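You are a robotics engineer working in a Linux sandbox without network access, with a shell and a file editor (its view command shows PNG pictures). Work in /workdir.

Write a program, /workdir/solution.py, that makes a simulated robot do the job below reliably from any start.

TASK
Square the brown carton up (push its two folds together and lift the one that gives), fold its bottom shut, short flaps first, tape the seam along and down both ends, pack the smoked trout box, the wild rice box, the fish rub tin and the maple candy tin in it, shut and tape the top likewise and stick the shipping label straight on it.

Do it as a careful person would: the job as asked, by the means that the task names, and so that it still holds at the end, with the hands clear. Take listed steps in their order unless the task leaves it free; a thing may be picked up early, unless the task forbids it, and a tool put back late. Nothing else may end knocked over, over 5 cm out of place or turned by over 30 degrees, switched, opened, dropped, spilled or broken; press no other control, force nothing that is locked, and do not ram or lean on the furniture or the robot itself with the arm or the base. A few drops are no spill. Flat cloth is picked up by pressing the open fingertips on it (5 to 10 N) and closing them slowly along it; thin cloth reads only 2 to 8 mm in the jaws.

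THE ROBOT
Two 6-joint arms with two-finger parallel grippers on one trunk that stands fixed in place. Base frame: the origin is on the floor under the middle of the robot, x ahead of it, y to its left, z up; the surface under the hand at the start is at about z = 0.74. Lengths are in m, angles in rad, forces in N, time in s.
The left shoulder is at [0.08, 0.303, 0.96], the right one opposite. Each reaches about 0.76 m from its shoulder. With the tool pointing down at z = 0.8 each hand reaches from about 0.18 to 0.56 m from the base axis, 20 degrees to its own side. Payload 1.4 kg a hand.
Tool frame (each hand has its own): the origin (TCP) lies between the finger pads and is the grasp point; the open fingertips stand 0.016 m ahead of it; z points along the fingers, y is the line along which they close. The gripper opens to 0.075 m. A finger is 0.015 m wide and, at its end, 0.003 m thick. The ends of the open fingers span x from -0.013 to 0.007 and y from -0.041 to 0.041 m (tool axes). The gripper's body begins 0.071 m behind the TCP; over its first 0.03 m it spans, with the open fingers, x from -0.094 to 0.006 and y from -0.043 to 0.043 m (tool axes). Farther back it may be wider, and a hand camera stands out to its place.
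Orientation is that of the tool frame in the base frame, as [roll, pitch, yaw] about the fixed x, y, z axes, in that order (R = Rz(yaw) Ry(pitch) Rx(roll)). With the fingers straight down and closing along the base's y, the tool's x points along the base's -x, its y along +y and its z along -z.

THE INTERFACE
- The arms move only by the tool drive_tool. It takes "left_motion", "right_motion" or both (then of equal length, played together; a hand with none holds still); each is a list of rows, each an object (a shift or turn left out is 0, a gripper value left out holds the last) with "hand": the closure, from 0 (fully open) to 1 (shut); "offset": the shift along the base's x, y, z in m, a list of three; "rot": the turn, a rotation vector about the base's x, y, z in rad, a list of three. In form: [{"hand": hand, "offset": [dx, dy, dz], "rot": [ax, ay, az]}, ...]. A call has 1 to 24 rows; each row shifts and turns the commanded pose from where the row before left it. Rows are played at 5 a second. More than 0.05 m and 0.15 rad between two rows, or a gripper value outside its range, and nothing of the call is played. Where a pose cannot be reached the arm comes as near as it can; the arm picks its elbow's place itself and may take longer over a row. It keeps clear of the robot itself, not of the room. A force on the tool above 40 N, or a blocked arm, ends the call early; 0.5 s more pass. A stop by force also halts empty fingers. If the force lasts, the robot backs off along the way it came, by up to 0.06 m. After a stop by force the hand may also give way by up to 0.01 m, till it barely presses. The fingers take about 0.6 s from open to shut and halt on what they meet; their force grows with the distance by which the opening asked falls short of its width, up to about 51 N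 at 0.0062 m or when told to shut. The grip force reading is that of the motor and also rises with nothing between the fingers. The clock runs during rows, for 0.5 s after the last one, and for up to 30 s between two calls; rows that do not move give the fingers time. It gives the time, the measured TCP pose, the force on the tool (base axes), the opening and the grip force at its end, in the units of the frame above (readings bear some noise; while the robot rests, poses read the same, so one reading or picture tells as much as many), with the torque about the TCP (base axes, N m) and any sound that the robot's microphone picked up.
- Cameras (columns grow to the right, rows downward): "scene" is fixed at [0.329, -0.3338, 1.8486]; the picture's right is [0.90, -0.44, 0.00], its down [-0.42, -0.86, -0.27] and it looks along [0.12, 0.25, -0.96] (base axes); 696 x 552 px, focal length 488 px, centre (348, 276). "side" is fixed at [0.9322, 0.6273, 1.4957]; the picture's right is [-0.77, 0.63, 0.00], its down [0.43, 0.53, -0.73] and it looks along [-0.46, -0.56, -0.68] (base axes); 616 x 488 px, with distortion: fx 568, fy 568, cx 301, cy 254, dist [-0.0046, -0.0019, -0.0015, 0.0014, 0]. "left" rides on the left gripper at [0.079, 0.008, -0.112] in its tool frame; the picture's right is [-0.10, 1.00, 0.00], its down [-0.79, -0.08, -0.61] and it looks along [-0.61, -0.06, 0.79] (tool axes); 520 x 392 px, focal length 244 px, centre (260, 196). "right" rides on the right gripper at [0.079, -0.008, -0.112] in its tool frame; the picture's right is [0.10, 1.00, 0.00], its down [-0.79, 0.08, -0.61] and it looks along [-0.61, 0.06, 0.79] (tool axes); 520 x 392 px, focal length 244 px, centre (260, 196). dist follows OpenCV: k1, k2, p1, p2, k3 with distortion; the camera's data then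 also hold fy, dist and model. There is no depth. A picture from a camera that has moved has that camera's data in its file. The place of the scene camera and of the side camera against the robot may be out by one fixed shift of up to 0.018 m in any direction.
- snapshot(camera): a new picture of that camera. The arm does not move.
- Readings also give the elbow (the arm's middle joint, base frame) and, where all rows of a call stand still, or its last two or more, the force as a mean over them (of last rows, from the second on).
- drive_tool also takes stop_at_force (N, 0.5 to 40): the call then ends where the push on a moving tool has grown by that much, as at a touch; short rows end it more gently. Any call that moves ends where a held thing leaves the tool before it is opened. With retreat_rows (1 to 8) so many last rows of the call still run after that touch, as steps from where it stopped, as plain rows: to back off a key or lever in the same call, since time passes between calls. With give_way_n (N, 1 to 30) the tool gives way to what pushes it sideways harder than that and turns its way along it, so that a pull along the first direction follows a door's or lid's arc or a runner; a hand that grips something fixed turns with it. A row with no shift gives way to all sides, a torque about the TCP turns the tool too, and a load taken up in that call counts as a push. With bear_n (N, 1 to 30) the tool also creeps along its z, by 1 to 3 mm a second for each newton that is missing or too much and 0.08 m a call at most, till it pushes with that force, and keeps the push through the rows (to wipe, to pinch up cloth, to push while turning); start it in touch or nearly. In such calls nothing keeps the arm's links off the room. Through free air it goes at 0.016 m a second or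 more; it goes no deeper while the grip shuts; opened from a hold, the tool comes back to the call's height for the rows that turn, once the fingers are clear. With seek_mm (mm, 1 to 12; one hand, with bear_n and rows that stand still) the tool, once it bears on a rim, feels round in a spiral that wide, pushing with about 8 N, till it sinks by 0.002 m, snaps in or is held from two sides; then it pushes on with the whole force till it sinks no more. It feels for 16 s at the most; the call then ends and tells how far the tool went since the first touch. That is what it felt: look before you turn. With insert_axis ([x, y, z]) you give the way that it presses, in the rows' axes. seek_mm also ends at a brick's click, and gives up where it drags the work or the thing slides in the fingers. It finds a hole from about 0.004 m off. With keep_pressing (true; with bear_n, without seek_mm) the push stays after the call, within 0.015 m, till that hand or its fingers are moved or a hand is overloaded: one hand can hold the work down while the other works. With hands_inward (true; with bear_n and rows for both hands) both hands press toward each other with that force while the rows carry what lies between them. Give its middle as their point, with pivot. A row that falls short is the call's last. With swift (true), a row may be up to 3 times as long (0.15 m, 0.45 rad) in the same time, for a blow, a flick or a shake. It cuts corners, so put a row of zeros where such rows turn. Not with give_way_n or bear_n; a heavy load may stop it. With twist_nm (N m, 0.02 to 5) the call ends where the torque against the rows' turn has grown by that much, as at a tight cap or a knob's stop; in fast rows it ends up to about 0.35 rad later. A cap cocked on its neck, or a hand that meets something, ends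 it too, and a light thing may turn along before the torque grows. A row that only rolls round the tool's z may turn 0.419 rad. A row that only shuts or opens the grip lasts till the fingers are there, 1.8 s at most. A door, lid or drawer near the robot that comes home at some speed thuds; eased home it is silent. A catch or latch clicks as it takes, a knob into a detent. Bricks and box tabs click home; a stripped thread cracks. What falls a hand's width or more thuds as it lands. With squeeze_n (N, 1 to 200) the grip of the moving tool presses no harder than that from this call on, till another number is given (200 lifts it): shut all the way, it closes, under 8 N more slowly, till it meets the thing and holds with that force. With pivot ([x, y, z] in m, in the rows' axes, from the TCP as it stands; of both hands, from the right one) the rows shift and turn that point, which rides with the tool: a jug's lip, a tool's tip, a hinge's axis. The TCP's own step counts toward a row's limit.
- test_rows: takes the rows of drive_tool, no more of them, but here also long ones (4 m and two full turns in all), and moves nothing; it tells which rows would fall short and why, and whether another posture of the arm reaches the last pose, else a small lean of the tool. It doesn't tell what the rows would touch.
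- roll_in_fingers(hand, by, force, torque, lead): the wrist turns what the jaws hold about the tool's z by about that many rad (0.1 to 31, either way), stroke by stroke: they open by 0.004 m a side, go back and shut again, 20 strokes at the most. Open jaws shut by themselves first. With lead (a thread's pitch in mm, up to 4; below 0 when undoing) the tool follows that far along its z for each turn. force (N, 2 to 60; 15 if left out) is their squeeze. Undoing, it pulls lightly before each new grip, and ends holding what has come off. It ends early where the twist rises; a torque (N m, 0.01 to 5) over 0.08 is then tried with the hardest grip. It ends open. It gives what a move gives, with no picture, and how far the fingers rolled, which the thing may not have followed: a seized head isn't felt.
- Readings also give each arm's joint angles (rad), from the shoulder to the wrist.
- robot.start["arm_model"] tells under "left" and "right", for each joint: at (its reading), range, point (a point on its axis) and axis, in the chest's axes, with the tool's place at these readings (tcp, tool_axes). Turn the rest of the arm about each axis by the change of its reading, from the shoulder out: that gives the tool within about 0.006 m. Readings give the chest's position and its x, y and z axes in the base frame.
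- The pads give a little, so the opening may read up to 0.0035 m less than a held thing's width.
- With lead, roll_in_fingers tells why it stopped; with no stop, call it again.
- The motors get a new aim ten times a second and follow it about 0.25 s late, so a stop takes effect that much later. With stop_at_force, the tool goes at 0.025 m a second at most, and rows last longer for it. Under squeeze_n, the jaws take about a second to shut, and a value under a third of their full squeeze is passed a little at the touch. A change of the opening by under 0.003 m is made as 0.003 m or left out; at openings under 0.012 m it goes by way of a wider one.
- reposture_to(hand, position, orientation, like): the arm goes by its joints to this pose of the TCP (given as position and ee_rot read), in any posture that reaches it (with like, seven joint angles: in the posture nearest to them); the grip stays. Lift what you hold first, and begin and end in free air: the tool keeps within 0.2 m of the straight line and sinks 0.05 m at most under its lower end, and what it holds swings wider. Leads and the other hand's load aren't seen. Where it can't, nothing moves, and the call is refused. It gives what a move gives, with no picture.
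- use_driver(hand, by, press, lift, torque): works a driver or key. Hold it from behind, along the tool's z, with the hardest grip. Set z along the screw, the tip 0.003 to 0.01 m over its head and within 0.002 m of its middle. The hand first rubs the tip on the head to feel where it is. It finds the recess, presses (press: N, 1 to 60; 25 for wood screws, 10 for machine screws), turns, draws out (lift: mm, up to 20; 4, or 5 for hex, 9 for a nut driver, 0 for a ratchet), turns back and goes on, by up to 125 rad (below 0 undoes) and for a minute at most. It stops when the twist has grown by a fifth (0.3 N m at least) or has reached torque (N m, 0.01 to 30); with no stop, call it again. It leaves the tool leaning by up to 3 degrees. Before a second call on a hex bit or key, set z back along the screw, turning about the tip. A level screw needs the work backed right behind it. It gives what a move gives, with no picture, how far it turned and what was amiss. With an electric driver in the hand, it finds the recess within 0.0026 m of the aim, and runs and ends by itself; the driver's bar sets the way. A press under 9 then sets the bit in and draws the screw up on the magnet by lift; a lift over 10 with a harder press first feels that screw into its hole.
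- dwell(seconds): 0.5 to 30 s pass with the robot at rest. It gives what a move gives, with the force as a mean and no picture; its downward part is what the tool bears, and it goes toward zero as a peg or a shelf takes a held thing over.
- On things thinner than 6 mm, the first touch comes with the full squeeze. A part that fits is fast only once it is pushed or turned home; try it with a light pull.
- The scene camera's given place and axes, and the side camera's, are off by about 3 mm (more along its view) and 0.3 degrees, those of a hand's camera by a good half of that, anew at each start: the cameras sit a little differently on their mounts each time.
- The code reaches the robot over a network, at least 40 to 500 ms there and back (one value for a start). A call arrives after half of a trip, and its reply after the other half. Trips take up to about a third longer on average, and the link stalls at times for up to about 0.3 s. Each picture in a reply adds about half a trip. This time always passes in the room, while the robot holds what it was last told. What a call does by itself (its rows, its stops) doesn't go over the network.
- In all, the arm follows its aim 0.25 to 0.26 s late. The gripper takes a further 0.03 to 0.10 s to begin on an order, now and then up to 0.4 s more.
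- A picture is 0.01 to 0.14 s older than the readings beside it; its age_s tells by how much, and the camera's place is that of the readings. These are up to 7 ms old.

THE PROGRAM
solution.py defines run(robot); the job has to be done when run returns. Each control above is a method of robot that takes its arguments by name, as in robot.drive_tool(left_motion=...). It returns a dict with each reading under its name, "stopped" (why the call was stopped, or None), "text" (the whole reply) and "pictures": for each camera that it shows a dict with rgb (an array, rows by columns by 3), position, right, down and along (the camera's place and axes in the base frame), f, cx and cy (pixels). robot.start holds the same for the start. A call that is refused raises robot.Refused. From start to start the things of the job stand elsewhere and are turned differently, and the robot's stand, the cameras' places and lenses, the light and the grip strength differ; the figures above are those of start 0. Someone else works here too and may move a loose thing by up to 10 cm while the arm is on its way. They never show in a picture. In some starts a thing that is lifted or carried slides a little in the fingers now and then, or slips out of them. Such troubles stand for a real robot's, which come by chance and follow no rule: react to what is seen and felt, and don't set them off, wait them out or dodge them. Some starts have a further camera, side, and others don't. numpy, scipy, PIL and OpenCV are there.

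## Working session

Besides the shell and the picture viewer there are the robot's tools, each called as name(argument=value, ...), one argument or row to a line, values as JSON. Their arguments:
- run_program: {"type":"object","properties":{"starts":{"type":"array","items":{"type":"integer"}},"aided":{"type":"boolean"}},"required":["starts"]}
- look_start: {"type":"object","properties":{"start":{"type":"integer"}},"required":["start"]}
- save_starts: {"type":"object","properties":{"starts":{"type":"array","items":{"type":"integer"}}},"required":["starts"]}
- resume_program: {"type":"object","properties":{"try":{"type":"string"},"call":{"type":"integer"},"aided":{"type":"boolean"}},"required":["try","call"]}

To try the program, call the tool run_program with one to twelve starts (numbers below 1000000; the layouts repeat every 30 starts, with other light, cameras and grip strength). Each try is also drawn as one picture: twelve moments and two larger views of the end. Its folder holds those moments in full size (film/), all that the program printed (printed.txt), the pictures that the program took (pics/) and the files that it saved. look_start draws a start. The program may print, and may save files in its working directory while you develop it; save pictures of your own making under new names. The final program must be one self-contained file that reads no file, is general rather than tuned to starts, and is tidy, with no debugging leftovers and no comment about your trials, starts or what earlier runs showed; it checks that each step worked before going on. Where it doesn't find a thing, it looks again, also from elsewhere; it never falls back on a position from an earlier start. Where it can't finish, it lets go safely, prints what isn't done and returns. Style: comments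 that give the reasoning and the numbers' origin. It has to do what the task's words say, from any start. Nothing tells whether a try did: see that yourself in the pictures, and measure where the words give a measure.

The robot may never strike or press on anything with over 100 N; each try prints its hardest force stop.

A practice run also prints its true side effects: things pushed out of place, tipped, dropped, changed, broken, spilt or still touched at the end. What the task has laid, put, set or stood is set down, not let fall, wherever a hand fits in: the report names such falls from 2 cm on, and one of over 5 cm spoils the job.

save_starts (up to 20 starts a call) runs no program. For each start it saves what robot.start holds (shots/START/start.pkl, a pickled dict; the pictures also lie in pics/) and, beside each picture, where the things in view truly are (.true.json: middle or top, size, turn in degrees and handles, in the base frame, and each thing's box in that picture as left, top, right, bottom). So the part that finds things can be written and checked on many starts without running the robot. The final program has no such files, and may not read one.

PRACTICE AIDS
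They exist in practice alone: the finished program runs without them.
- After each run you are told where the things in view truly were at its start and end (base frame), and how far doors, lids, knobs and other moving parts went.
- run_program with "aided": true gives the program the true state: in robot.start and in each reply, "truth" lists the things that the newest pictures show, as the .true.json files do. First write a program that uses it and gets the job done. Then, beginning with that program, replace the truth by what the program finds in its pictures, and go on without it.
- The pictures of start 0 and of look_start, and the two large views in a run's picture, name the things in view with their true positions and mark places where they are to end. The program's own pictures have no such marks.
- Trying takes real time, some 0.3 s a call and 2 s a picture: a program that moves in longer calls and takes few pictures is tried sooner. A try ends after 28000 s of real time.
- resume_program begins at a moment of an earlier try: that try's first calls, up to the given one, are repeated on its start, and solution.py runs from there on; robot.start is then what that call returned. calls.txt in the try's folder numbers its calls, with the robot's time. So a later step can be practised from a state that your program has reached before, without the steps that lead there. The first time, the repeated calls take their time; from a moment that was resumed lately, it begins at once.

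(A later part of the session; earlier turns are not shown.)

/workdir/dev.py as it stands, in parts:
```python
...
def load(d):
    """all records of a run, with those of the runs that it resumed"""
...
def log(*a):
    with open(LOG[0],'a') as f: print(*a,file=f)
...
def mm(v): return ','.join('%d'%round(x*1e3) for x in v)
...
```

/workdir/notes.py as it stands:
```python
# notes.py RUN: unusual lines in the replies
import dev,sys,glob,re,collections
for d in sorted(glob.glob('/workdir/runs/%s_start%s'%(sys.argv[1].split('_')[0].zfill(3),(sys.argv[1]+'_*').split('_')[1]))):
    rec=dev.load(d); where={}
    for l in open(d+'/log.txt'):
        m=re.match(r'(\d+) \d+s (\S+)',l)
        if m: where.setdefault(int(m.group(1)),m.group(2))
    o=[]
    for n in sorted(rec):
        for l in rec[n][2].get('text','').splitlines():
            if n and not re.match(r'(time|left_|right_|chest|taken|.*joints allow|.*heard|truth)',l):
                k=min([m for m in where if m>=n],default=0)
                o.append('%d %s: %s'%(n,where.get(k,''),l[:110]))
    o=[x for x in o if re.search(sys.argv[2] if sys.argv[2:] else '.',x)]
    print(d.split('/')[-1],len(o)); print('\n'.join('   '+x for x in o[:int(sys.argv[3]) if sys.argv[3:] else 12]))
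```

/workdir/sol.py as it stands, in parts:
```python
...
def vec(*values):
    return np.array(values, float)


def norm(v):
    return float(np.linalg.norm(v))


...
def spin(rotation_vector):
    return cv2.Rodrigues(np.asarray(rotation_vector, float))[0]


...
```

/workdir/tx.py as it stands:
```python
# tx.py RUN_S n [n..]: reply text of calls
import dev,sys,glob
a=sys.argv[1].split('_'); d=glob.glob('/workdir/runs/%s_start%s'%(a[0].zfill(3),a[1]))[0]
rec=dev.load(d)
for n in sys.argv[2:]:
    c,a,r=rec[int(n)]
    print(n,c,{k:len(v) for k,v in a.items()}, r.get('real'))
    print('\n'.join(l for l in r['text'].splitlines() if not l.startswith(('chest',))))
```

```bash
cd /workdir && cat parts/75* parts/88*
```

```text
# ---------------------------------------------------------------- folding the flaps

# Heights of the long flaps' hinges: bottom up on its top flaps, and upright on its taped bottom.
RIM_UPSIDE_DOWN = TABLE + FLAP + WALL + 0.0005
RIM_UPRIGHT = TABLE + WALL + 0.0015
CARD = 0.003


class Flap:
    """A flap and the hand that works it. Angles count from upright, inwards."""

    def __init__(self, box, name, hand, pitch, shift=0.0):
        self.box, self.short = box, name in SIDE
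        self.inward = ahead(box.heading + {"left": -90, "right": 90, "near": 0, "far": 180}[name])
        self.axis = np.cross(Z, self.inward)
        if self.short:  # these hinge one thickness lower, to lie under the long ones
            self.hinge, self.R = box.at(up=-CARD) - self.inward * HALF_L, down(box.heading, pitch)
        else:
            self.hinge = box.at(along=shift) - self.inward * HALF_W
            self.R = down(box.heading - 90 * SIDE[hand], pitch)

    def pinch(self, grip, up=0.0, angle=0.0, skew=0.0):
        Q = turn(self.axis, angle)
        return Way(self.hinge + Q @ Z * 0.063 + Z * up, turn(Z, skew) @ Q @ self.R, grip, ZERO)

    def push(self, angle, lean, radius, force=0.0, up=0.0, opening=0.055):
        """The outer finger's pad on the flap. The other finger must be far enough off to let it turn."""
        Q, R = turn(self.axis, angle), turn(self.axis, -lean) @ self.R
        normal = Q @ self.inward
        p = tip_at(self.hinge + Q @ Z * radius - normal * CARD + Z * up, R, y=-np.sign(R[:, 1] @ self.inward) * opening / 2)
        if not self.short:
            normal = turn(self.axis, min(angle + 5, 90)) @ self.inward
        return Way(p, R, closure(opening), normal * force)

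    def under(self, arm):
        """The flap's angle as the outer finger on it shows it, and that finger's distance from the hinge."""
        p, R = arm.pose()
        pad = p + R @ vec(0, -np.sign(R[:, 1] @ self.inward) * arm.opening / 2, 0.016) - self.hinge
        inward = pad @ self.inward + CARD
        return math.degrees(math.atan2(inward, pad[2])), math.hypot(inward, pad[2])

    def astride(self, up, opening, outside, press=0.0):
        """Astride the wall, the outer pad that far outside the hinge."""
        R = down(self.box.heading, 10)
        p = self.hinge + self.inward * (opening / 2 - outside) + Z * up - self.box.across * 0.018
        return Way(tip_at(p, R), R, closure(opening), -Z * press)


def see_open(rig, guess, rim, angles=(0, 0, 0, 0), least=0.55):
    """The standing carton's place, and its short walls' turn out of square. Angles are as in standing()."""
    place, extras, match = fit_carton(rig.look(), lambda *e: standing(rim, e[:4], e[4]), guess,
                                      (*angles, 0), (5, 5, 5, 5, 8))
    if match < least:
        raise Failed("the carton does not stand open")
    return place, extras[4]


def see_shut(rig, guess, top):
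    place, _, match = fit_carton(rig.look(), lambda: shut(top), guess)
    if match < 0.3:
        raise Failed("the shut carton is not to be seen")
    return place


def carry_by_flaps(rig, bench, rim, goal):
    """Pinch both short flaps and draw the carton to the goal. That squares its walls, too.

    The fingers close in line with the flaps and turn them square afterwards: turned beforehand,
    they would slide along the flaps and swing the long walls round instead.
    """
    def pinches(place, skew, grip, up=0.0):
        box = Box(place, rim)
        return {hand: Flap(box, hand, hand, pitch).pinch(grip, up, skew=skew) for hand, pitch in (("left", 30), ("right", 20))}

    for _ in range(3):
        rig.park(*SIDE)
        seen = place, skew = see_open(rig, bench.carton, rim)
        above = pinches(*seen, 0.2, 0.09)
        rig.travel(**{hand: arm.swing(arm.raised(*above[hand][:3])) for hand, arm in rig.arms.items()})
        rig.move(**pinches(*seen, 0.2, 0.045))
        rig.settle(*SIDE)
        if still_there(rig, standing(rim, (0,) * 4, skew), place):
            rig.move(**pinches(*seen, 0.2), step=0.02)
            rig.move(**pinches(*seen, 1))
            if all(map(has_card, rig.arms.values())):
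                over = -0.1 * skew  # the creases spring back by about that much
                rig.move(**pinches(goal, over, 1, 0.003), step=0.015, swivel=0.05)
                rig.move(**pinches(goal, over, 1))
                rig.settle(*SIDE)
                bench.carton = goal
                return
            rig.move(**pinches(*seen, 0.2))
        rig.move(**{hand: arm.rise(rim + 0.15) for hand, arm in rig.arms.items()})
    raise Failed("the short flaps could not be pinched")


# Angle, the hand's lean, the pad's distance from the hinge, and the force that the crease needs.
SHORT_FOLD = ((0, 5, 0.062, 0), (15, 10, 0.062, 1.5), (30, 14, 0.062, 2.5), (45, 18, 0.062, 3), (60, 20, 0.062, 3),
              (75, 20, 0.062, 3), (90, 20, 0.06, 3), (105, 18, 0.058, 3.5), (120, 12, 0.056, 4))


def fold_short_flaps(rig, box):
    """From the pinch of both. Ends with the left hand holding its flap down, astride the near one.

    A long flap jams on a short one that stands up at all, and a flap springs back to 0.6 of the
    angle it was held at. There is one hand to hold a short flap down, so the other flap is folded
    to 155 degrees, by squeezing it against its wall, and then stays under the rim.
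    """
    left, right = Flap(box, "left", "left", 30), Flap(box, "right", "right", 20)

    def back_off(arm, flap, up):
        return [flap.push(100, 15, 0.056), flap.push(80, 15, 0.056), arm.raised(*flap.push(70, 10, 0.058, up=up)[:3])]

    rig.move(left=left.pinch(1, angle=-6), right=right.push(*SHORT_FOLD[0]))
    rig.move(right=[right.push(*row) for row in SHORT_FOLD], step=0.012, hold=8)
    rig.move(right=back_off(rig.right, right, 0.03) + [right.astride(0.045, 0.075, 0.014)], step=0.02)
    rig.settle("right")
    rig.move(right=right.astride(-0.0415, 0.075, 0.014, 3), step=0.015)
    rig.move(right=[right.astride(-0.0415, opening, outside, 2) for opening, outside
                    in ((0.06, 0.011), (0.045, 0.008), (0.033, 0.005), (0.0235, 0.003))], step=0.005)

    R = down(box.heading - 90, 55)

    def hold(up, outside, press=0.0, back=0.0):
        p = box.at(-HALF_W - 0.004 - outside + 0.035 / 2, 0.068 + back, up)
        return Way(tip_at(p, R, 0.002), R, closure(0.035), -Z * press)

    rig.move(left=left.push(*SHORT_FOLD[0]))
    rig.move(left=[left.push(*row) for row in (*SHORT_FOLD, (130, 8, 0.056, 4.5))], step=0.012, hold=15)
    rig.move(left=back_off(rig.left, left, 0.07) + [hold(0.1, 0.012, back=0.06)], step=0.025)
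    rig.settle("left")
    rig.move(left=[hold(0.045, 0.012), hold(0.02, 0.008), hold(-0.006, 0.004, 4), hold(-0.006, 0, 4)], step=0.012)
    rig.move(right=[right.astride(-0.04, 0.045, 0.008), right.astride(-0.035, 0.07, 0.014), right.astride(0.03, 0.07, 0.014),
                    rig.right.raised(*right.astride(0.1, 0.07, 0.014)[:3])], step=0.02)


def see_while_held(rig, bench, rim, near, far):
    """The carton slides a little under each fold. The left arm hides up to half of it."""
    rig.park("right")
    bench.carton, _ = see_open(rig, bench.carton, rim, (near, far, 95, 95), least=0.25)
    return Box(bench.carton, rim)


class LongFlap(Flap):
    """A long crease yields at 0.42 N m, from 35 degrees on. Pressed flat, it rests at 54."""

    REST = 54
    ANGLES = (0, 8, 15, 25, 40, 60, 75, 90)

    def __init__(self, box, name):
        if name == "far":
            super().__init__(box, name, "right", 50)
            self.hand, self.opening = "right", 0.05
            self.leans, self.forces = (-30, -28, -26, -23, -18, -9, -4, 0), (0, 3.5, 5, 6.3, 7.3, 7.3, 7.3, 9)
        else:  # it needs more at first, while it rubs over the left short flap
            super().__init__(box, name, "left", 45, 0.04)
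            self.hand, self.opening = "left", 0.06
            self.leans, self.forces = (5, 8, 10, 14, 22, 25, 25, 25), (0, 4, 7, 9, 9, 8, 8, 10)

    def pad(self, angle, force=0.0, up=0.0):
        return self.push(angle, np.interp(angle, self.ANGLES, self.leans), 0.062, force, up, self.opening)

    def press_over(self, rig, rest, with_counter):
        """Push it flat from the angle at which it rests, and return the angle at which it then rests.

        The push keeps 15 degrees ahead of the flap. With a fixed plan the soft arm would run the
        finger off the edge where the crease is weak, and down to the hinge where it is strong.
        """
        arm, angle, radius, extra, reached = rig.arms[self.hand], rest - 7, 0.062, 0.0, 0.0
        for _ in range(13):
            goal = max(angle + 15, 8) if angle < 65 else 90
            force = np.interp(goal - max(rest, 0), self.ANGLES, self.forces) * 0.062 / np.clip(radius, 0.05, 0.07)
            rig.move(**with_counter(self.pad(goal, force + extra)), step=0.012)
            angle, radius = self.under(arm)
            if radius > FLAP + 0.002 or angle > min(goal + 40, 100):  # the finger is off the flap
                break
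            if goal == 90 and angle > 68:
                rig.move(**{self.hand: Way()}, hold=10)  # a crease takes 2 s to keep its angle
                for way in (self.pad(70, 4), self.pad(50), self.pad(50, up=0.03)):
                    rig.move(**with_counter(way), step=0.015)
                return self.REST
            # Push harder while it lags, and stop that at once when it runs ahead.
            reached, extra = angle, extra if angle < goal + 8 else min(extra, 0)
            extra = np.clip(extra + np.clip((goal - angle) / 8, -1, 1), -1.5, 3.5)
        rig.move(**with_counter(Way(arm.pose()[0], push=ZERO)))
        return max(rest, 0.5 * reached)


def fold_far_flap(rig, box, rest):
    """The right hand pushes it down while the left one keeps the carton from sliding.

    The push aims a little towards the other hand's hold, so that the pair of forces does not
    turn the carton.
    """
    far = LongFlap(box, "far")

    def with_counter(way):
        push = way.push - box.along * 0.3 * (way.push @ box.across)
        return {"left": Way(push=-4 * Z - 0.8 * at_height(push, 0)), "right": way._replace(push=push)}

    rig.travel(right=rig.right.swing(far.pad(rest - 21, up=0.06)))
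    rig.settle("right")
    rig.move(right=[far.pad(rest - 21), far.pad(rest - 4)], step=0.02)
    rest = far.press_over(rig, rest, with_counter)
    rig.move(right=Way(at_height(rig.right.p, box.origin[2] + 0.135)), step=0.02)
    return rest


def fold_near_flap(rig, box, rest):
    """The left hand pushes it down, against the right hand's fingers behind the far wall."""
    near, hook_R = LongFlap(box, "near"), turn(box.along, -22) @ down(box.heading + 90, 45)

    def hook(across, up, push=ZERO):
        return Way(tip_at(box.at(across, -0.02, up), hook_R), hook_R, 1, push)

    def with_counter(way):
        level_part = way.push @ box.across
        aside, counter = -box.along * 0.3 * level_part, 0.85 * level_part + 0.5
        return {"left": way._replace(push=way.push + aside),
                "right": hook(0.1, -0.015, -counter * (box.across + 0.7 * Z) - 0.3 * aside)}

    rig.travel(right=rig.right.swing(hook(0.08, 0.11)))
    rig.move(right=[hook(0.115, 0.03), hook(0.115, -0.015), hook(0.1, -0.015)], step=0.02)
    if rig.left.p[2] > box.origin[2] + FLAP:  # no longer astride the flap
        rig.move(left=[near.pad(rest - 20, up=0.07), near.pad(rest - 20)], step=0.02)
    rig.move(left=near.pad(rest - 6), step=0.015)
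    rest = near.press_over(rig, rest, with_counter)
    rig.move(left=Way(at_height(rig.left.p, box.origin[2] + 0.135)), right=[hook(0.115, 0), hook(0.09, 0.1)], step=0.02)
    return rest


def hold_seam(rig, bench, rim):
    """Press both long flaps flat with the left hand, keep them so, and return the shut top.

    They rest at 54 degrees, 0.03 m apart, and a fingertip goes on each. One that misses its flap
    drops between them, which shows as the hand being off the seam.
    """
    def press(up, force=0.0):
        R = down(box.heading - 90, 40)
        return Way(tip_at(box.at(aside, 0.065, up), R, 0.002), R, closure(0.058), -Z * force)

    for aside in (0.004, 0.009, -0.002):  # the pressing arm falls short by 4 mm
        box = see_while_held(rig, bench, rim, LongFlap.REST, LongFlap.REST)
        rig.move(left=[press(0.11), press(0.075)])
        rig.settle("left")
        rig.move(left=[press(0.04), press(0.025, 8), press(0.012, 14), press(CARD, 18)], step=0.01, hold=3)
        bench.carton = see_shut(rig, bench.carton, rim + CARD)
        top = Box(bench.carton, rim + CARD)
        if rig.left.lag()[2] < 0.013 and abs((rig.left.pose()[0] - top.origin) @ top.across) < 0.015:
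            return top
        rig.move(left=[press(0.025, 8), press(0.05), press(0.135)], step=0.015)
    raise Failed("the long flaps did not lie flat")


def fold_shut(rig, bench, rim):
    carry_by_flaps(rig, bench, rim, SHUT_AT)
    fold_short_flaps(rig, Box(bench.carton, rim))
    near, far = 0, -4
    for _ in range(5):
        box = see_while_held(rig, bench, rim, near, far)
        if far != LongFlap.REST:
            far = fold_far_flap(rig, box, far)
        else:
            near = fold_near_flap(rig, box, near)
        if near == LongFlap.REST:
            return
    raise Failed("a long flap could not be folded")


# ---------------------------------------------------------------- the label

def label_tool(p, heading, dip):
    """Fingertips at p, one over the other, pointing along the heading; the camera is to their left."""
    R = frame(turn(ahead(heading + 90), dip) @ ahead(heading), ahead(heading + 90))
    return Way(tip_at(p, R), R)


def take_label(rig, bench):
    """Pinch the end that stands 24 mm out of the feeder, as flatly as the arm can, and draw it off."""
    arm = rig.right
    for _ in range(3):
        rig.park("right")
        label = find(rig, "shipping label", spot_label, "right", [bench.label.p])
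        along = ahead(label.heading)
        end = at_height(label.p, LABEL_HEIGHT) - along * 0.038
        dip = max(range(40, 71, 5), key=lambda dip: min(0.1, arm.margin(*label_tool(end, label.heading, dip)[:2])))
        p, R = label_tool(end, label.heading, dip)[:2]
        ready = p - R[:, 2] * 0.06
        rig.travel(right=arm.swing(arm.raised(ready + Z * 0.08, R, closure(0.04))) + [arm.raised(ready, R)])
        rig.settle("right")
        seen = spot_label(rig.look("right"))
        if not seen or norm(seen.p - label.p) < 0.012:
            rig.move(right=Way(p, R), step=0.012)
            rig.settle("right")
            # Its glue side sticks to the lower finger, so the hand rises as that finger comes in.
            rig.move(right=[Way(p + Z * up, R, grip) for up, grip in ((0.004, 0.7), (0.008, 0.85), (0.012, 1))], hold=3)
            rig.move(right=[arm.raised(p - along * back + Z * up, R) for back, up in ((0.02, 0.025), (0.03, 0.06), (0.03, 0.14))], step=0.012)
            return
        rig.move(right=arm.rise(0.98))
    raise Failed("the shipping label could not be taken")


def paper_on(view, top):
    """The pixels over the carton's top that are pale, and not the colour of card or tape."""
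    colours = Colours(view)
    window, mask = outline(view, top)
    over = np.zeros(colours.tan.shape, bool)
    over[window] = mask > 0.5
    return over & ~colours.tan & (colours.light > 0)


def is_labelled(view, bare, place, top):
    """The paper that is new since the top was bare has the label's size, and lies in line with the seam."""
    lid = put(shut(top), place)
    shape = [block(0.057, 0.038, top - TABLE, top - TABLE)]
    paper = cv2.morphologyEx(paper_on(view, lid).astype(np.uint8), cv2.MORPH_CLOSE, np.ones((7, 7), np.uint8)) > 0
    label = fit_shape(view, np.where(paper, ~bare, -1), shape, lambda _: place.p - ahead(place.heading) * 0.03, range(0, 180, 15))
    return share(view, paper, put(shape, label)) > 0.8 and abs(wrap(label.heading - place.heading - 90, 180)) < 10


def stick_label(rig, bench):
    """On the near flap, along the seam, as the leaflet shows it."""
    top, across = RIM_UPRIGHT + CARD, -0.034

    def see():
        bench.carton = see_shut(rig, bench.carton, top)
        return Box(bench.carton, top), put(shut(top), bench.carton)

    def held(along, up, dip=25):
        return label_tool(box.at(across, along, up), box.heading + 90, dip)

    rig.park(*SIDE)
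    box, lid = see()
    bare = paper_on(rig.look(), lid)  # glare on the tape
    for _ in range(3):
        take_label(rig, bench)
        rig.travel(right=rig.right.swing(held(-0.1, 0.13, 35), held(-0.035, 0.09)))
        if not still_there(rig, shut(top), bench.carton):
            box, lid = see()
            rig.move(right=held(-0.035, 0.09))
        # It is too thin to be felt in the jaws. Hanging from them, it hides a tenth of the top.
        view = rig.look()
        if share(view, paper_on(view, lid) & ~bare, lid) > 0.03:
            break
    else:
        raise Failed("the shipping label did not come off its feeder")
    rig.settle("right")
    # Its free end lands first. The lower finger's rib keeps the held end 15 mm up.
    rig.move(right=[held(-0.03, 0.06), held(-0.035, 0.045), held(-0.04, 0.03), held(-0.043, 0.015)], step=0.008)
    rig.move(left=rig.left.swing(LEFT_WAITS) + fingertip_way_in(box) + [fingertip(box, across, 0.028, 0.03)], step=0.035)
    rig.settle("left")
    rig.move(left=[fingertip(box, across, 0.028, 0), fingertip(box, across, 0.028, 0, 8)], step=0.012)
    rig.move(right=Way(grip=closure(0.011)))
    rig.move(right=[held(-0.055, 0.014), held(-0.085, 0.016), held(-0.115, 0.03)], step=0.008)
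    rig.travel(right=rig.right.rise(0.98))
    rig.park("right")
    for along in (0.003, -0.022, -0.045, 0.05):
        rig.move(left=[Way(push=ZERO), Way(rig.left.p + Z * 0.015), fingertip(box, across, along, 0.015),
                       fingertip(box, across, along, 0), fingertip(box, across, along, 0, 6)], step=0.015, hold=2)
    rig.move(left=[Way(push=ZERO)] + fingertip_way_in(box)[::-1], step=0.035)
    rig.park("left")
    if not is_labelled(rig.look(), bare, bench.carton, top):
        raise Failed("the shipping label is not straight on the carton")


def put_gun_back(rig, bench):
    """The carton now stands near where the gun lay, so it is first pushed to the left."""
    top = RIM_UPRIGHT + CARD
    rig.park(*SIDE)
    box = Box(see_shut(rig, bench.carton, top), TABLE + 0.05)
    R = down(box.heading + 90, 30)
    way = max(solid[:, 1].max() for solid in put(GUN_PLAN, bench.gun_home)) + 0.05 + HALF_L - box.origin[1]

    def pusher(along, up=0.0):
        return Way(tip_at(box.at(0, -HALF_L - 0.012 + along, up), R), R, 0)

    if way > 0:
        rig.travel(right=rig.right.swing(pusher(-0.03, 0.16)) + [pusher(-0.03)])
        rig.move(right=pusher(way + 0.02), step=0.012)
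        rig.move(right=[pusher(way - 0.02), rig.right.raised(*pusher(way - 0.04, 0.16)[:2])])
    move_gun(rig, bench, bench.gun_home)
```

```bash
cd /workdir; cat t11.py t12.py; ./py notes.py 099 "leant" 3
```

```text
# planned leads at the end of each call
import dev,sys,glob,pickle,os
from dev import *
d=sys.argv[1]; rec=dev.load(d); dev.LOG[0]='/dev/null'
px=dev.Proxy(None,rec,max(rec)); out=[]
C=Rig.call
def call(self,control,**a):
    before={h:(A.sent,) for h,A in self.arms.items()}
    r=C(self,control,**a)
    if control=='drive_tool':
        for h,A in self.arms.items():
            qc=inverse(h,*A.sent)[0]
            if r['stopped']: q=A.read_q-A.bearing(A.read_q)/STIFFNESS*-1*0.75
            else: q=A.read_q
            rp=forward(h,q); tp=forward(h,q+A.offsets+A.sag(q))
            out.append((px.n,h,h+'_motion' in a,(r['stopped'] or ''),norm(A.sent[0]-rp[0]),norm(A.sent[0]-tp[0]-A.shift),norm(rotvec(A.sent[1]@rp[1].T)),norm(rotvec(A.sent[1]@tp[1].T)),qc-q,qc,where(2),A.sent[0]-tp[0]-A.shift))
    return r
Rig.call=call
try: dev.go(px)
except dev.Diverged: pass
pickle.dump(out,open('v/lead_%s.pkl'%d.split('/')[-1],'wb'))
import pickle,glob,numpy as np,sys
np.set_printoptions(precision=3,suppress=True,linewidth=200)
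for f,a,b in (('099_start12',230,238),('099_start23',244,252),('099_start23',296,316),('096_start12',277,283)):
    for r in pickle.load(open('v/lead_%s.pkl'%f,'rb')):
        if r[1]=='right' and a<=r[0]<=b: print(f[:3],f[9:],r[0],r[10][:14],r[3][:7],'pos %.3f %.3f rot %.3f %.3f'%r[4:8],r[8],r[9])
    print([l for l in open('runs/%s/log.txt'%f) if 'adjust' in l][0].strip())
099_start12 0

099_start15 0

099_start17 0

099_start18 0

099_start20 0

099_start22 0

099_start23 0

099_start25 0

099_start26 0

099_start27 0

099_start28 0

099_start29 0
```

```bash
cd /workdir && cat dev.py devsol.py views.py; ls runs | tail -40 | tr '\n' ' '
```

```text
# Development harness: records every call, logs moves against the truth, replays records for resuming.
import sys,os,pickle,traceback,copy,time,glob
import numpy as np, cv2
import sol
from sol import *
class Diverged(BaseException): pass
def pack_reply(r):
    r=dict(r)
    if r.get('pictures'): r['pictures']={k:dict(v,rgb=cv2.imencode('.png',np.asarray(v['rgb']),[cv2.IMWRITE_PNG_COMPRESSION,1])[1]) for k,v in r['pictures'].items()}
    return r
def unpack_reply(r):
    r=dict(r)
    if r.get('pictures'): r['pictures']={k:dict(v,rgb=cv2.imdecode(v['rgb'],1)) for k,v in r['pictures'].items()}
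    return r
def load(d):
    """all records of a run, with those of the runs that it resumed"""
    out={}
    with open(d+'/rec.pkl','rb') as f:
        while True:
            try: x=pickle.load(f)
            except Exception: break
            if x[0]=='parent': out.update({n:v for n,v in load(x[1]).items() if n<=x[2]})
            else: out[x[0]]=x[1:]
    return out
def same(a,b):
    if isinstance(a,dict): return isinstance(b,dict) and a.keys()==b.keys() and all(same(a[k],b[k]) for k in a)
    if isinstance(a,list): return isinstance(b,list) and len(a)==len(b) and all(map(same,a,b))
    if isinstance(a,float): return abs(a-b)<TOL[0]
    return a==b
EXP=[]; LAST=[1e9]; TOL=[2e-4]; SNAPS={}; PEEK={}
class Refused(Exception): pass
class Proxy:
    def __init__(s,robot,rec=None,upto=0,n=0,out=None):
        s.robot,s.rec,s.upto,s.n,s.out=robot,rec,upto,n,out; s.heard=''
        s.Refused=robot.Refused if robot else Refused
        s.start=unpack_reply(rec[0][2]) if rec else robot.start
        s.real=rec[upto][2].get('real',upto) if rec else 0; s.truth={}; s.time=0; s.note(s.start)
        if out and not rec: s.write((0,'start',{},pack_reply(s.start)))
    def peek(s,cam,name):
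        s.real+=1
        try: cv2.imwrite('peek_%s_%s.png'%(name,cam),np.asarray(s.robot.snapshot(camera=cam)['pictures'][cam]['rgb'])[...,::-1])
        except s.Refused: s.real-=1
    def write(s,x):
        with open(s.out,'ab') as f: pickle.dump(x,f)
    def note(s,r):
        s.time=r.get('time',s.time); s.heard+=' '.join(l for l in r.get('text','').splitlines() if 'heard' in l)
        if 'truth' in r: s.truth={t['name'].replace('brown carton ',''):t for t in r['truth']}
    def __getattr__(s,c):
        if c not in('drive_tool','snapshot','dwell'): raise AttributeError(c)
        def f(**a):
            if s.n<s.upto:
                c0,a0,r=s.rec[s.n+1]
                if not s.robot and (c0!=c or not same(a0,a)): raise Diverged()
                r=unpack_reply(r)
            elif not s.robot or s.n>=LAST[0]: raise Diverged()
            else:
                r=getattr(s.robot,c)(**a); s.real+=1; s.write((s.n+1,c,a,dict(pack_reply(r),real=s.real)))
                for cam in SNAPS.get(s.n+1,()): s.peek(cam,'%d'%(s.n+1))
            s.n+=1; s.note(r); return r
        return f
LOG=['log.txt']
def log(*a):
    with open(LOG[0],'a') as f: print(*a,file=f)
def where(depth=2,skip=('move','play','travel','roll','call','look','wrapped','settle','park','let_go')):
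    f=sys._getframe(depth); o=[]
    while f and len(o)<1:
        if f.f_code.co_filename.endswith(('sol.py','solution.py')) and f.f_code.co_name not in skip and f.f_code.co_name[0]!='<': o.append('%s:%d'%(f.f_code.co_name,f.f_lineno))
        f=f.f_back
    return '<'.join(o)
def mm(v): return ','.join('%d'%round(x*1e3) for x in v)
def carton(T):
    """true middle, heading"""
    if 'left wall' in T and 'right wall' in T:
        l,r=vec(*T['left wall']['centre']),vec(*T['right wall']['centre'])
        return (l+r)/2,wrap(heading_of(l-r)-90,180)
def state(T):
    c=carton(T); o=''
    if c: o='c %s h%.1f t%d w%.0f'%(mm(c[0]),c[1],T.get('brown carton',{}).get('tilt',-1),T['left wall']['now'])
    for e in('bottom','top'):
        a=[T.get('%s %s flap'%(w,e),{}).get('now') for w in('left','right','front','back')]
        if any(x is not None and abs(x)>1.5 for x in a) and not all(x is None or abs(x-90)<1.5 for x in a): o+=' %s[%s]'%(e[0].upper(),' '.join('-' if x is None else '%.0f'%x for x in a))
    return o
def thing(T,n):
    t=T.get(n)
    return '%s y%d t%d'%(mm(t['handles'][0] if 'handles' in t else t['centre']),t['yaw'],t['tilt']) if t else '-'
def show(x):
    if isinstance(x,Place): return '%s h%.1f'%(mm(x.p[:2]),x.heading)
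    if isinstance(x,(tuple,list,np.ndarray)): return '('+' '.join(map(show,x))+')'
    if isinstance(x,(float,np.floating)): return '%.3g'%x
    return str(x)
def instrument(px):
    M=Rig.move; last=['']
    def wrapped(self,left=None,right=None,*a,**k):
        if EXP and px.n>=px.upto:
            f=sys._getframe(1); L={}
            while f: L={**f.f_locals,**L}; f=f.f_back
            EXP.pop()(self,L); raise Diverged()
        n0=px.n; h0=len(px.heard)
        try: return M(self,left,right,*a,**k)
        finally:
            w=where(); o='%d %.0fs %s'%(px.n,px.time,w)+('*' if sys._getframe(1).f_code.co_name=='settle' else '')
            for h,ways in(('left',left),('right',right)):
                if ways is not None: A=self.arms[h]; o+=' %s[%s r%.0f w%.1f]'%(h[0].upper(),mm(A.lag()),math.degrees(norm(rotvec(A.pose()[1]@A.R.T))),A.opening*1e3)+(' D%d'%(norm(A.sent[0]-A.pose()[0])*1e3) if norm(A.sent[0]-A.pose()[0])>.08 else '')
            s=state(px.truth)
            if any(k in w for k in('gun','set_down','lay_tape','tape_seam')): s+=' G '+thing(px.truth,'blue tape gun')
            if 'label' in w: s+=' Lb '+thing(px.truth,'shipping label')
            if any(k in w for k in('good','inside')): s+=' | '+' | '.join(thing(px.truth,g.name) for g in GOODS)
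            if s!=last[0]: o+=' '+s
            if px.robot and px.n>px.upto:
                for key,cams in PEEK.items():
                    if w.startswith(key) and sys._getframe(1).f_code.co_name!='settle':
                        for cam in cams: px.peek(cam,'%d'%px.n)
            last[0]=s; log(o,px.heard[h0:].replace('\n',' ')[:60])
    Rig.move=wrapped
    def spy(name,true):
        F=getattr(sol,name)
        def wrapped(*a,**k):
            r=F(*a,**k); log('%d  = %s %s %s'%(px.n,name,show(r),true(*a))); return r
        setattr(sol,name,wrapped)
    spy('spot_good',lambda v,g,gun:'%s %s T %s'%(v.hand or'',g.name[:5],thing(px.truth,g.name)))
    spy('spot_gun',lambda v:'%s T %s'%(v.hand or'',thing(px.truth,'blue tape gun')))
    spy('spot_label',lambda v:'%s T %s'%(v.hand or'',thing(px.truth,'shipping label')))
    def flat(v):
        t=px.truth.get('brown carton'); return 'T %s h%d'%(mm((vec(*t['centre'])-.08*ahead(t['yaw']+180))[:2]),wrap(t['yaw']+90)) if t else ''
    spy('spot_flat',flat); spy('fit_carton',lambda *a:'T '+state(px.truth))
    for n in('still_there',)+tuple(getattr(sol,n).__name__ for n in dir(sol) if n.startswith('is_') and n!='is_tin'): spy(n,lambda *a:'')
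    def seat_true(rig):
        t=px.truth.get('blue tape gun')
        if not t: return ''
        p,R=rig.right.pose(); h=R.T@(vec(*t['handles'][0])-p); c=R.T@(vec(*t['centre'])-vec(*t['handles'][0]))
        return 'T h %s tilt %.1f'%(mm(h),-math.degrees(math.atan2(c[2],c[0])))
    spy('gun_seat',seat_true)
    TC=sol.tape_contrast
    def tc(*a):
        r=TC(*a); log('%d  = contrast %s'%(px.n,' '.join('%d'%(x*100) for x in r))); return r
    sol.tape_contrast=tc
    SH=sol.share
    def sh(*a):
        r=SH(*a); w=sys._getframe(1).f_code.co_name
        if w in('stick_label','is_labelled','still_there'): log('%d  = share %s %.3f'%(px.n,w,r))
        return r
    sol.share=sh
    A=sol.adjust
    def adjust(views):
        key='/workdir/v/adj_%x.pkl'%int(sum(int(v.rgb[::7,::7].sum())*(i+1) for i,v in enumerate(views)))
        r=pickle.load(open(key,'rb')) if os.path.exists(key) else A(views); pickle.dump(r,open(key,'wb'))
        log('  = adjust miss %.2f scene %s'%(r[1],mm(r[0][0,:3])),*[np.degrees(r[0][i,6:12]).round(1) for i in(1,2)]); return r
    sol.adjust=adjust
def go(px,ck=None,stop=99,save=None,after=None):
    instrument(px)
    try:
        if ck: k0,px.n,rig,bench=pickle.load(open(ck,'rb')); rig.robot=px
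        else: rig=Rig(px); k0=0; bench=survey(rig)
        for k,(name,step) in enumerate(STEPS):
            if k<k0: continue
            if save: rig.robot=None; pickle.dump((k,px.n,rig,bench),open(save,'wb')); rig.robot=px
            if k>=stop: break
            log('== %d %s (call %d, %.0f s)'%(k,name,px.n,px.time)); step(rig,bench)
        else: rig.park(*SIDE)
        if after: after(rig,bench)
        log('== END',px.n,px.time); ok='ok'
    except Failed as e:
        ok='FAILED %s @%s'%(e,' '.join('%s:%d'%(f.name,f.lineno) for f in traceback.extract_tb(e.__traceback__)[1:] if f.name not in('wrapped','move','play'))); log('==',px.n,ok)
    except Exception: ok=traceback.format_exc()[-500:]; log(ok)
    if px.robot:
        print(px.n,ok[:200])
        if ok!='ok':
            for cam in('scene','side'):
                try: px.snapshot(camera=cam)
                except Exception: pass
def run(robot,stop=99,after=None,last=1e9):
    LAST[0]=last
    try: run1(robot,stop,after)
    except Diverged: pass
def run1(robot,stop,after):
    """resume/START.pkl, if there, says what to resume"""
    start=os.getcwd().split('_start')[-1]; cfg='/workdir/resume/%s.pkl'%start
    if robot.start['time']>0:
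        parent,upto,ck=pickle.load(open(cfg,'rb')); px=Proxy(robot,load(parent),upto,out='rec.pkl'); px.write(('parent',parent,upto)); go(px,ck,stop,after=after)
    else: go(Proxy(robot,out='rec.pkl'),None,stop,after=after)
import sys; sys.path.insert(0,'/workdir')
import dev
def run(robot): dev.run(robot,STOP)
STOP=99
# views.py RUN[_S] pattern: replay with the recorded replies (no comparison) is not possible after changes, so rebuild calibrated views from the log's calibration
import dev,sys,glob,re,pickle,os
from sol import *
import sol
def calibrated(d):
    """a Rig with the run's calibration, and the records"""
    rec=dev.load(d); px=dev.Proxy(None,rec,max(rec)); rig=Rig(px)
    def adj(views):
        key='/workdir/v/adj_%x.pkl'%int(sum(int(v.rgb[::7,::7].sum())*(i+1) for i,v in enumerate(views))); return pickle.load(open(key,'rb'))
    sol.adjust=adj; dev.TOL[0]=1; calibrate(rig); return rig,rec
def view_at(rig,rec,n):
    m=max(k for k in rec if k<=n and 'left_position' in rec[k][2])
    for a in rig.arms.values(): a.update(rec[m][2])
    cam=rec[n][1]['camera']; v=View(dev.unpack_reply(rec[n][2])['pictures'][cam],rig.arms.get(cam))
    return v.corrected(rig.mounts[cam],rig.arms.get(cam))
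def truth_at(rec,n): return {t['name'].replace('brown carton ',''):t for t in rec[n][2].get('truth',[])}
def step_call(d,k):
    m=re.search(r'^== %d .*call (\d+)'%k,open(d+'/log.txt').read(),re.M); return int(m.group(1)) if m else None
def next_snap(rec,n,cam='scene'): return min(k for k in rec if k>n and rec[k][0]=='snapshot' and rec[k][1]['camera']==cam)
093_start23 094_start10 095_start1 095_start10 095_start11 095_start12 095_start13 095_start15 095_start21 095_start3 095_start4 095_start6 095_start7 095_start9 096_start11 096_start12 096_start13 096_start17 096_start18 096_start20 096_start21 096_start24 096_start3 096_start7 096_start8 096_start9 097_start12 098_start12 099_start12 099_start15 099_start17 099_start18 099_start20 099_start22 099_start23 099_start25 099_start26 099_start27 099_start28 099_start29 
```

```bash
cd /workdir && cat > t16.py <<'E'
# slips of the gun in the fingers: jumps of the handle in the (read) tool frame between calls
import dev,sys,glob,os
from dev import *
from multiprocessing import Pool
def one(d):
    rec=dev.load(d); last=None; out=[]; held=0
    names={}
    for l in open(d+'/log.txt'):
        w=l.split()
        if w and w[0].isdigit() and len(w)>2 and w[1].endswith('s'): names[int(w[0])]=w[2]
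    for n in sorted(rec):
        c,a,r=rec[n]
        if c!='drive_tool' or 'truth' not in r: continue
        t=[t for t in r['truth'] if t['name']=='blue tape gun']
        if not t: continue
        t=t[0]; ro,pi,ya=r['right_ee_rot']; R=spin(Z*ya)@spin(Y*pi)@spin(X*ro); p=vec(*r['right_position'])
        h=R.T@(vec(*t['handles'][0])-p); cc=R.T@(vec(*t['centre'])-vec(*t['handles'][0])); tilt=-math.degrees(math.atan2(cc[2],abs(cc[0])))
        w=r['right_grip_width']
        if .017<w<.028 and norm(h)<.15:
            held+=1
            if last is not None and (abs(h[0]-last[0][0])>.012 or abs(tilt-last[1])>12): out.append('%d %s h %s->%s tilt %.0f->%.0f'%(n,names.get(n,'?'),mm(last[0]),mm(h),last[1],tilt))
            last=(h,tilt)
        else:
            if last is not None and w<.01: out.append('%d %s LOST'%(n,names.get(n,'?')))
            last=None
    return d,len(rec),held,out
if __name__=='__main__':
    ds=[d for r in sys.argv[1:] for d in sorted(glob.glob('runs/%s_start*'%r))]
    for d,n,held,out in Pool(4).imap(one,ds): print(d[5:],n,held,'; '.join(out[:7]))
E
nproc; ./py t16.py 095 096 099
```

```text
2
095_start1 648 125 
095_start10 618 118 239 use_gun:1809 h -61,4,9->-47,-1,10 tilt -3->1; 489 use_gun:1809 h -59,4,9->-41,-2,10 tilt -3->1; 538 set_down:1187 h -36,6,11->-48,3,8 tilt 0->-3; 597 ? LOST
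095_start11 46 0 
095_start12 238 10 235 use_gun:1809 h -58,2,5->-34,-1,17 tilt 0->5
095_start13 723 227 
095_start15 488 57 212 ? h -64,3,-1->-47,3,3 tilt -2->2; 262 ? LOST
095_start21 95 5 
095_start3 222 6 
095_start4 621 123 
095_start6 615 122 
095_start7 488 176 333 take_gun:1164 h -60,-1,0->-53,0,-12 tilt -1->-24
095_start9 64 7 57 set_down:1187 h 34,1,-3->33,3,5 tilt -14->1
096_start11 665 125 
096_start12 322 45 242 fetch_gun:1775 h -58,1,1->-36,11,9 tilt 1->2; 246 set_down:1199 h -35,14,8->-57,0,-2 tilt 2->-2; 271 fetch_gun:1775 h -58,1,3->-32,11,14 tilt 1->6; 287 set_down:1199 h -34,12,15->-56,1,2 tilt 6->1; 316 fetch_gun:1775 h -57,1,4->-36,10,15 tilt 1->5
096_start13 677 180 221 fetch_gun:1775 h -59,5,9->-43,5,11 tilt -3->1; 272 set_down:1199 h -44,7,11->-57,4,9 tilt 1->-3; 482 fetch_gun:1775 h -57,5,9->-42,5,11 tilt -3->1; 532 set_down:1199 h -43,6,11->-56,4,8 tilt 0->-4; 556 fetch_gun:1775 h -59,5,9->-43,4,11 tilt -3->1; 608 set_down:1199 h -43,5,11->-57,3,8 tilt 1->-3
096_start17 682 118 
096_start18 210 7 
096_start20 164 6 
096_start21 635 125 
096_start24 616 123 
096_start3 604 114 
096_start7 664 121 
096_start8 639 122 
096_start9 634 126 
099_start12 284 26 229 ? h -58,2,4->-39,12,16 tilt -0->4; 241 ? h -34,12,15->-56,1,2 tilt 5->0
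099_start15 600 125 471 ? h -58,2,-1->-45,7,3 tilt -2->1; 522 ? h -40,7,3->-53,2,-2 tilt 1->-2
099_start17 613 122 550 lay_tape:1835 h -52,1,-2->36,1,-6 tilt -0->9; 600 ? h 39,5,-7->36,4,10 tilt 13->-12; 604 set_down:1216 h 39,2,5->36,0,-10 tilt -5->14
099_start18 654 125 50 take_gun:1191 h 33,2,-10->35,2,-8 tilt -12->-26; 321 lay_tape:1875 h -44,0,-17->-60,-16,-19 tilt -4->-5
099_start20 591 119 
099_start22 610 124 468 ? LOST
099_start23 688 148 242 ? h -58,6,17->-35,12,23 tilt -2->3; 255 ? h -32,13,22->-58,5,16 tilt 3->-2; 290 ? h -58,6,14->-36,14,20 tilt -2->3; 342 ? h -32,13,20->-57,5,14 tilt 4->-2; 566 ? h -60,5,11->-37,13,17 tilt -2->3; 618 ? h -33,12,17->-57,4,11 tilt 3->-2
099_start25 656 132 501 ? LOST
099_start26 590 117 
099_start27 642 129 243 ? h -55,5,5->-42,8,8 tilt -3->1; 295 ? h -29,9,7->-43,3,4 tilt 1->-3; 512 ? h -58,7,5->-40,6,6 tilt -8->-3; 565 ? h -35,7,7->-49,2,1 tilt -2->-7
099_start28 665 122 
099_start29 308 32 
```

```bash
cd /workdir && ./lg 099_22 465 473 | cut -c1-170; echo; ./lg 099_25 498 506| cut -c1-170; echo; ./lg 095_10 594 601| cut -c1-170; echo; ./lg 095_15 256 272| cut -c1-170; echo;  ./lg 099_17 543 556| cut -c1-170; ./py tx.py 099_22 468 | head -20; ./py tx.py 095_15 262 | head -8
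```

```text
465 = share still_there 0.037
465 = still_there True 
466 reach:394 R[0,0,1 r1 w54.3] 
467 take_gun:1187 R[-1,1,-1 r1 w21.7] G 224,-346,769 y-91 t0 
469 take_gun:1191 R[-3,-2,2 r1] T[91 94 90 88] G - 
470 take_gun:1194 R[-3,6,0 r1] 
471 take_gun:1194 R[-4,6,-1 r2 w55.5] 
472 take_gun:1195 R[-7,7,-5 r2 w55.5] 

498 = share still_there 0.032
498 = still_there True 
499 reach:394 R[-1,0,1 r0 w55.2] T[90 95 90 90] 
500 take_gun:1187 R[-2,0,0 r0 w21.9] T[90 95 90 90] G 238,-279,769 y-74 t0 
502 take_gun:1191 R[-2,-3,3 r2] T[90 95 90 90] G - 
503 take_gun:1194 R[-4,3,1 r1] 
504 take_gun:1194 R[-5,3,0 r1 w54.5] 
505 take_gun:1195 R[-10,2,-5 r2 w54.5] 

596 take_gun:1160 R[4,2,1 r1 w21.9] T[- 94 90 90] G 535,-345,769 y-75 t1 
598 take_gun:1164 R[0,2,-1 r0] T[- 94 90 90] G 511,-323,769 y-76 t0 
599 take_gun:1167 R[-5,8,-3 r2] 
600 take_gun:1167 R[-6,7,-4 r2 w55.1] 
601 take_gun:1168 R[-9,9,-16 r4 w55.1] 

257 lay_tape:1797 L[-2,0,-2 r1] G 443,255,913 y-91 t91 
258 lay_tape:1800 R[1,-1,-6 r1 w22.0] G 435,218,1005 y-89 t91 
259 lay_tape:1800 R[0,-1,-4 r0 w22.0] B[90 94 90 90] G 433,151,1076 y-88 t92 
260 lay_tape:1800 R[-1,-2,2 r1 w22.0] B[90 94 90 90] G 434,187,1084 y-87 t92 
261 lay_tape:1800 R[0,-1,5 r2 w22.0] B[90 94 90 90] G 436,238,1088 y-87 t92 heard: snap
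263 use_gun:1819 R[4,-2,11 r3] B[90 94 90 90] G - heard: thud
264 use_gun:1823 R[4,-1,-30 r6] 
265 use_gun:1823 R[4,-1,-31 r6 w54.7] 
267 tape_seam:1864 L[0,0,-1 r0] R[2,2,-35 r7 w54.7] G 554,-784,743 y88 t90 
268 = fit_carton (443,-115 h-0.8 () 0.941) T 
269 = contrast 46 43 40 36 30 26 21 16 12 8 7 13 20
271 is_taped:1844 L[-2,1,2 r0 w74.5] R[3,0,2 r1 w74.9] c 444,-112,871 h-1.3 t90 w92 B[90 94 90 90] 
272 = contrast 28 46 41 43

543 reach:394 R[-2,1,-1 r0 w55.2] T[90 94 90 90] 
545 take_gun:1187 R[-1,-1,0 r1 w22.0] T[90 94 90 90] G 272,-281,769 y-65 t0 
546 take_gun:1191 R[-5,0,0 r1 w22.0] T[90 94 90 90] G 267,-281,899 y-67 t22 
548 fetch_gun:1795 R[-5,1,-13 r3 w22.0] T[90 94 90 90] G 453,-342,1116 y-86 t90 
549 = gun_seat ((0.00219 0 -0.00445) -1.75) T h -60,-2,-8 tilt -2.5
550 lay_tape:1835 R[3,0,41 r8 w22.0] T[90 94 90 90] G 463,-298,983 y82 t91 
551 lay_tape:1837 R[4,-1,46 r9 w22.0] T[90 94 90 90] G 475,-290,983 y92 t90 
554 lay_tape:1839 R[7,-5,46 r10 w21.8] T[90 94 90 90] G 476,-275,985 y80 t91 
555 lay_tape:1843 R[6,-5,47 r10 w21.8] T[90 94 90 90] G 476,-274,985 y78 t91 
556 lay_tape:1844 L[-5,0,7 r1 w57.0] D95 R[5,11,50 r11 w22.2] T[90 94 90 90] G 475,-260,988 y-41 t91 heard: rip
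468 drive_tool {'right_motion': 7} 468
time: 887.6
left_position: [0.4402, -0.0251, 0.8605]
left_ee_rot: [-3.056, 0.695, 1.669]
left_contact_force: [0.8, 0.0, 3.9]
left_wrist_torque: [-0.06, -0.07, 0.01]
left_grip_width: 0.057
left_grasp_force: 0.9
left_joint angles: [0.576, 0.71, 0.0, 1.408, 0.614, 0.986, -0.803]
left_elbow: [0.2209, 0.1949, 1.1601]
right_position: [0.2324, -0.4137, 0.8481]
right_ee_rot: [-3.109, -0.06, -1.548]
right_contact_force: [-0.2, -0.4, -0.2]
right_wrist_torque: [0.03, 0.01, -0.03]
right_grip_width: 0.0
right_grasp_force: 40.1
right_joint angles: [-0.347, -0.243, 0.0, 2.599, 0.731, 1.614, -1.943]
right_elbow: [0.019, -0.2851, 1.2159]
right joints allow a turn about the tool's z of: [4.363, 0.0]
stopped in row 4 (right hand): the held thing left the tool; the commanded pose is now the measured one
262 drive_tool {'right_motion': 21} 262
time: 586.4
left_position: [0.4359, 0.4177, 1.0975]
left_ee_rot: [-3.086, 0.777, 3.044]
left_contact_force: [-0.8, -1.4, -1.9]
left_wrist_torque: [-0.01, -0.03, 0.01]
left_grip_width: 0.0
left_grasp_force: 40.5
```

```bash
cd /workdir && ./lg 099_17 594 613| cut -c1-150; ls runs/099_start17 runs/099_start17/film | head -40
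```

```text
594 lay_tape:1875 R[0,3,35 r4 w21.8] c 470,139,792 h1.8 t-1 w92 T[90 94 53 90] G 431,149,929 y-99 t87 
595 lay_tape:1875 R[5,-16,24 r6 w21.8] c 470,139,792 h1.8 t-1 w92 T[89 94 53 79] G 440,86,954 y-108 t82 
596 lay_tape:1875 R[2,-13,25 r4 w21.8] c 472,188,792 h-1.8 t-1 w92 T[89 94 53 70] G 434,129,956 y-108 t82 
597 lay_tape:1875 R[1,-13,26 r4 w21.8] c 474,238,792 h-5.1 t-1 w92 T[89 94 53 69] G 430,180,957 y-108 t82 
599 use_gun:1891 R[-4,2,1 r1 w21.8] T[89 94 53 53] G 454,-384,1050 y-106 t82 
601 set_down:1214 R[8,-10,11 r5 w21.8] T[89 94 53 53] G 321,-374,812 y-66 t17 
604 set_down:1216 R[11,-12,8 r5 w21.8] T[89 94 53 53] G 324,-372,787 y-66 t19 
605 set_down:1217 R[5,-3,1 r2 w21.6] T[89 94 53 53] G 317,-362,779 y-65 t20 
606 set_down:1217 R[-8,3,-4 r2 w54.8] T[89 94 53 53] G 292,-361,758 y-71 t95 
607 set_down:1218 R[-5,2,-1 r0 w54.8] T[89 94 53 53] G 295,-361,758 y-70 t90 
609 tape_seam:1925 L[0,-1,2 r0] R[-3,3,-1 r1 w54.8] T[89 - - 53] G 295,-361,758 y-70 t90 
610 = fit_carton (241,-414 h24.3 () 0.0134) T T[89 - - 53]
== 610 FAILED the shut carton is not to be seen @tape_top:1946 tape_seam:1926 see_shut:1536
runs/099_start17:
calls.txt
film
film.png
log.txt
pics
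printed.txt
rec.pkl
solution.py

runs/099_start17/film:
00_0s.png
01_141s.png
02_273s.png
03_457s.png
04_604s.png
05_746s.png
06_783s.png
07_838s.png
08_875s.png
09_1001s.png
10_1112s.png
11_1135s.png
```

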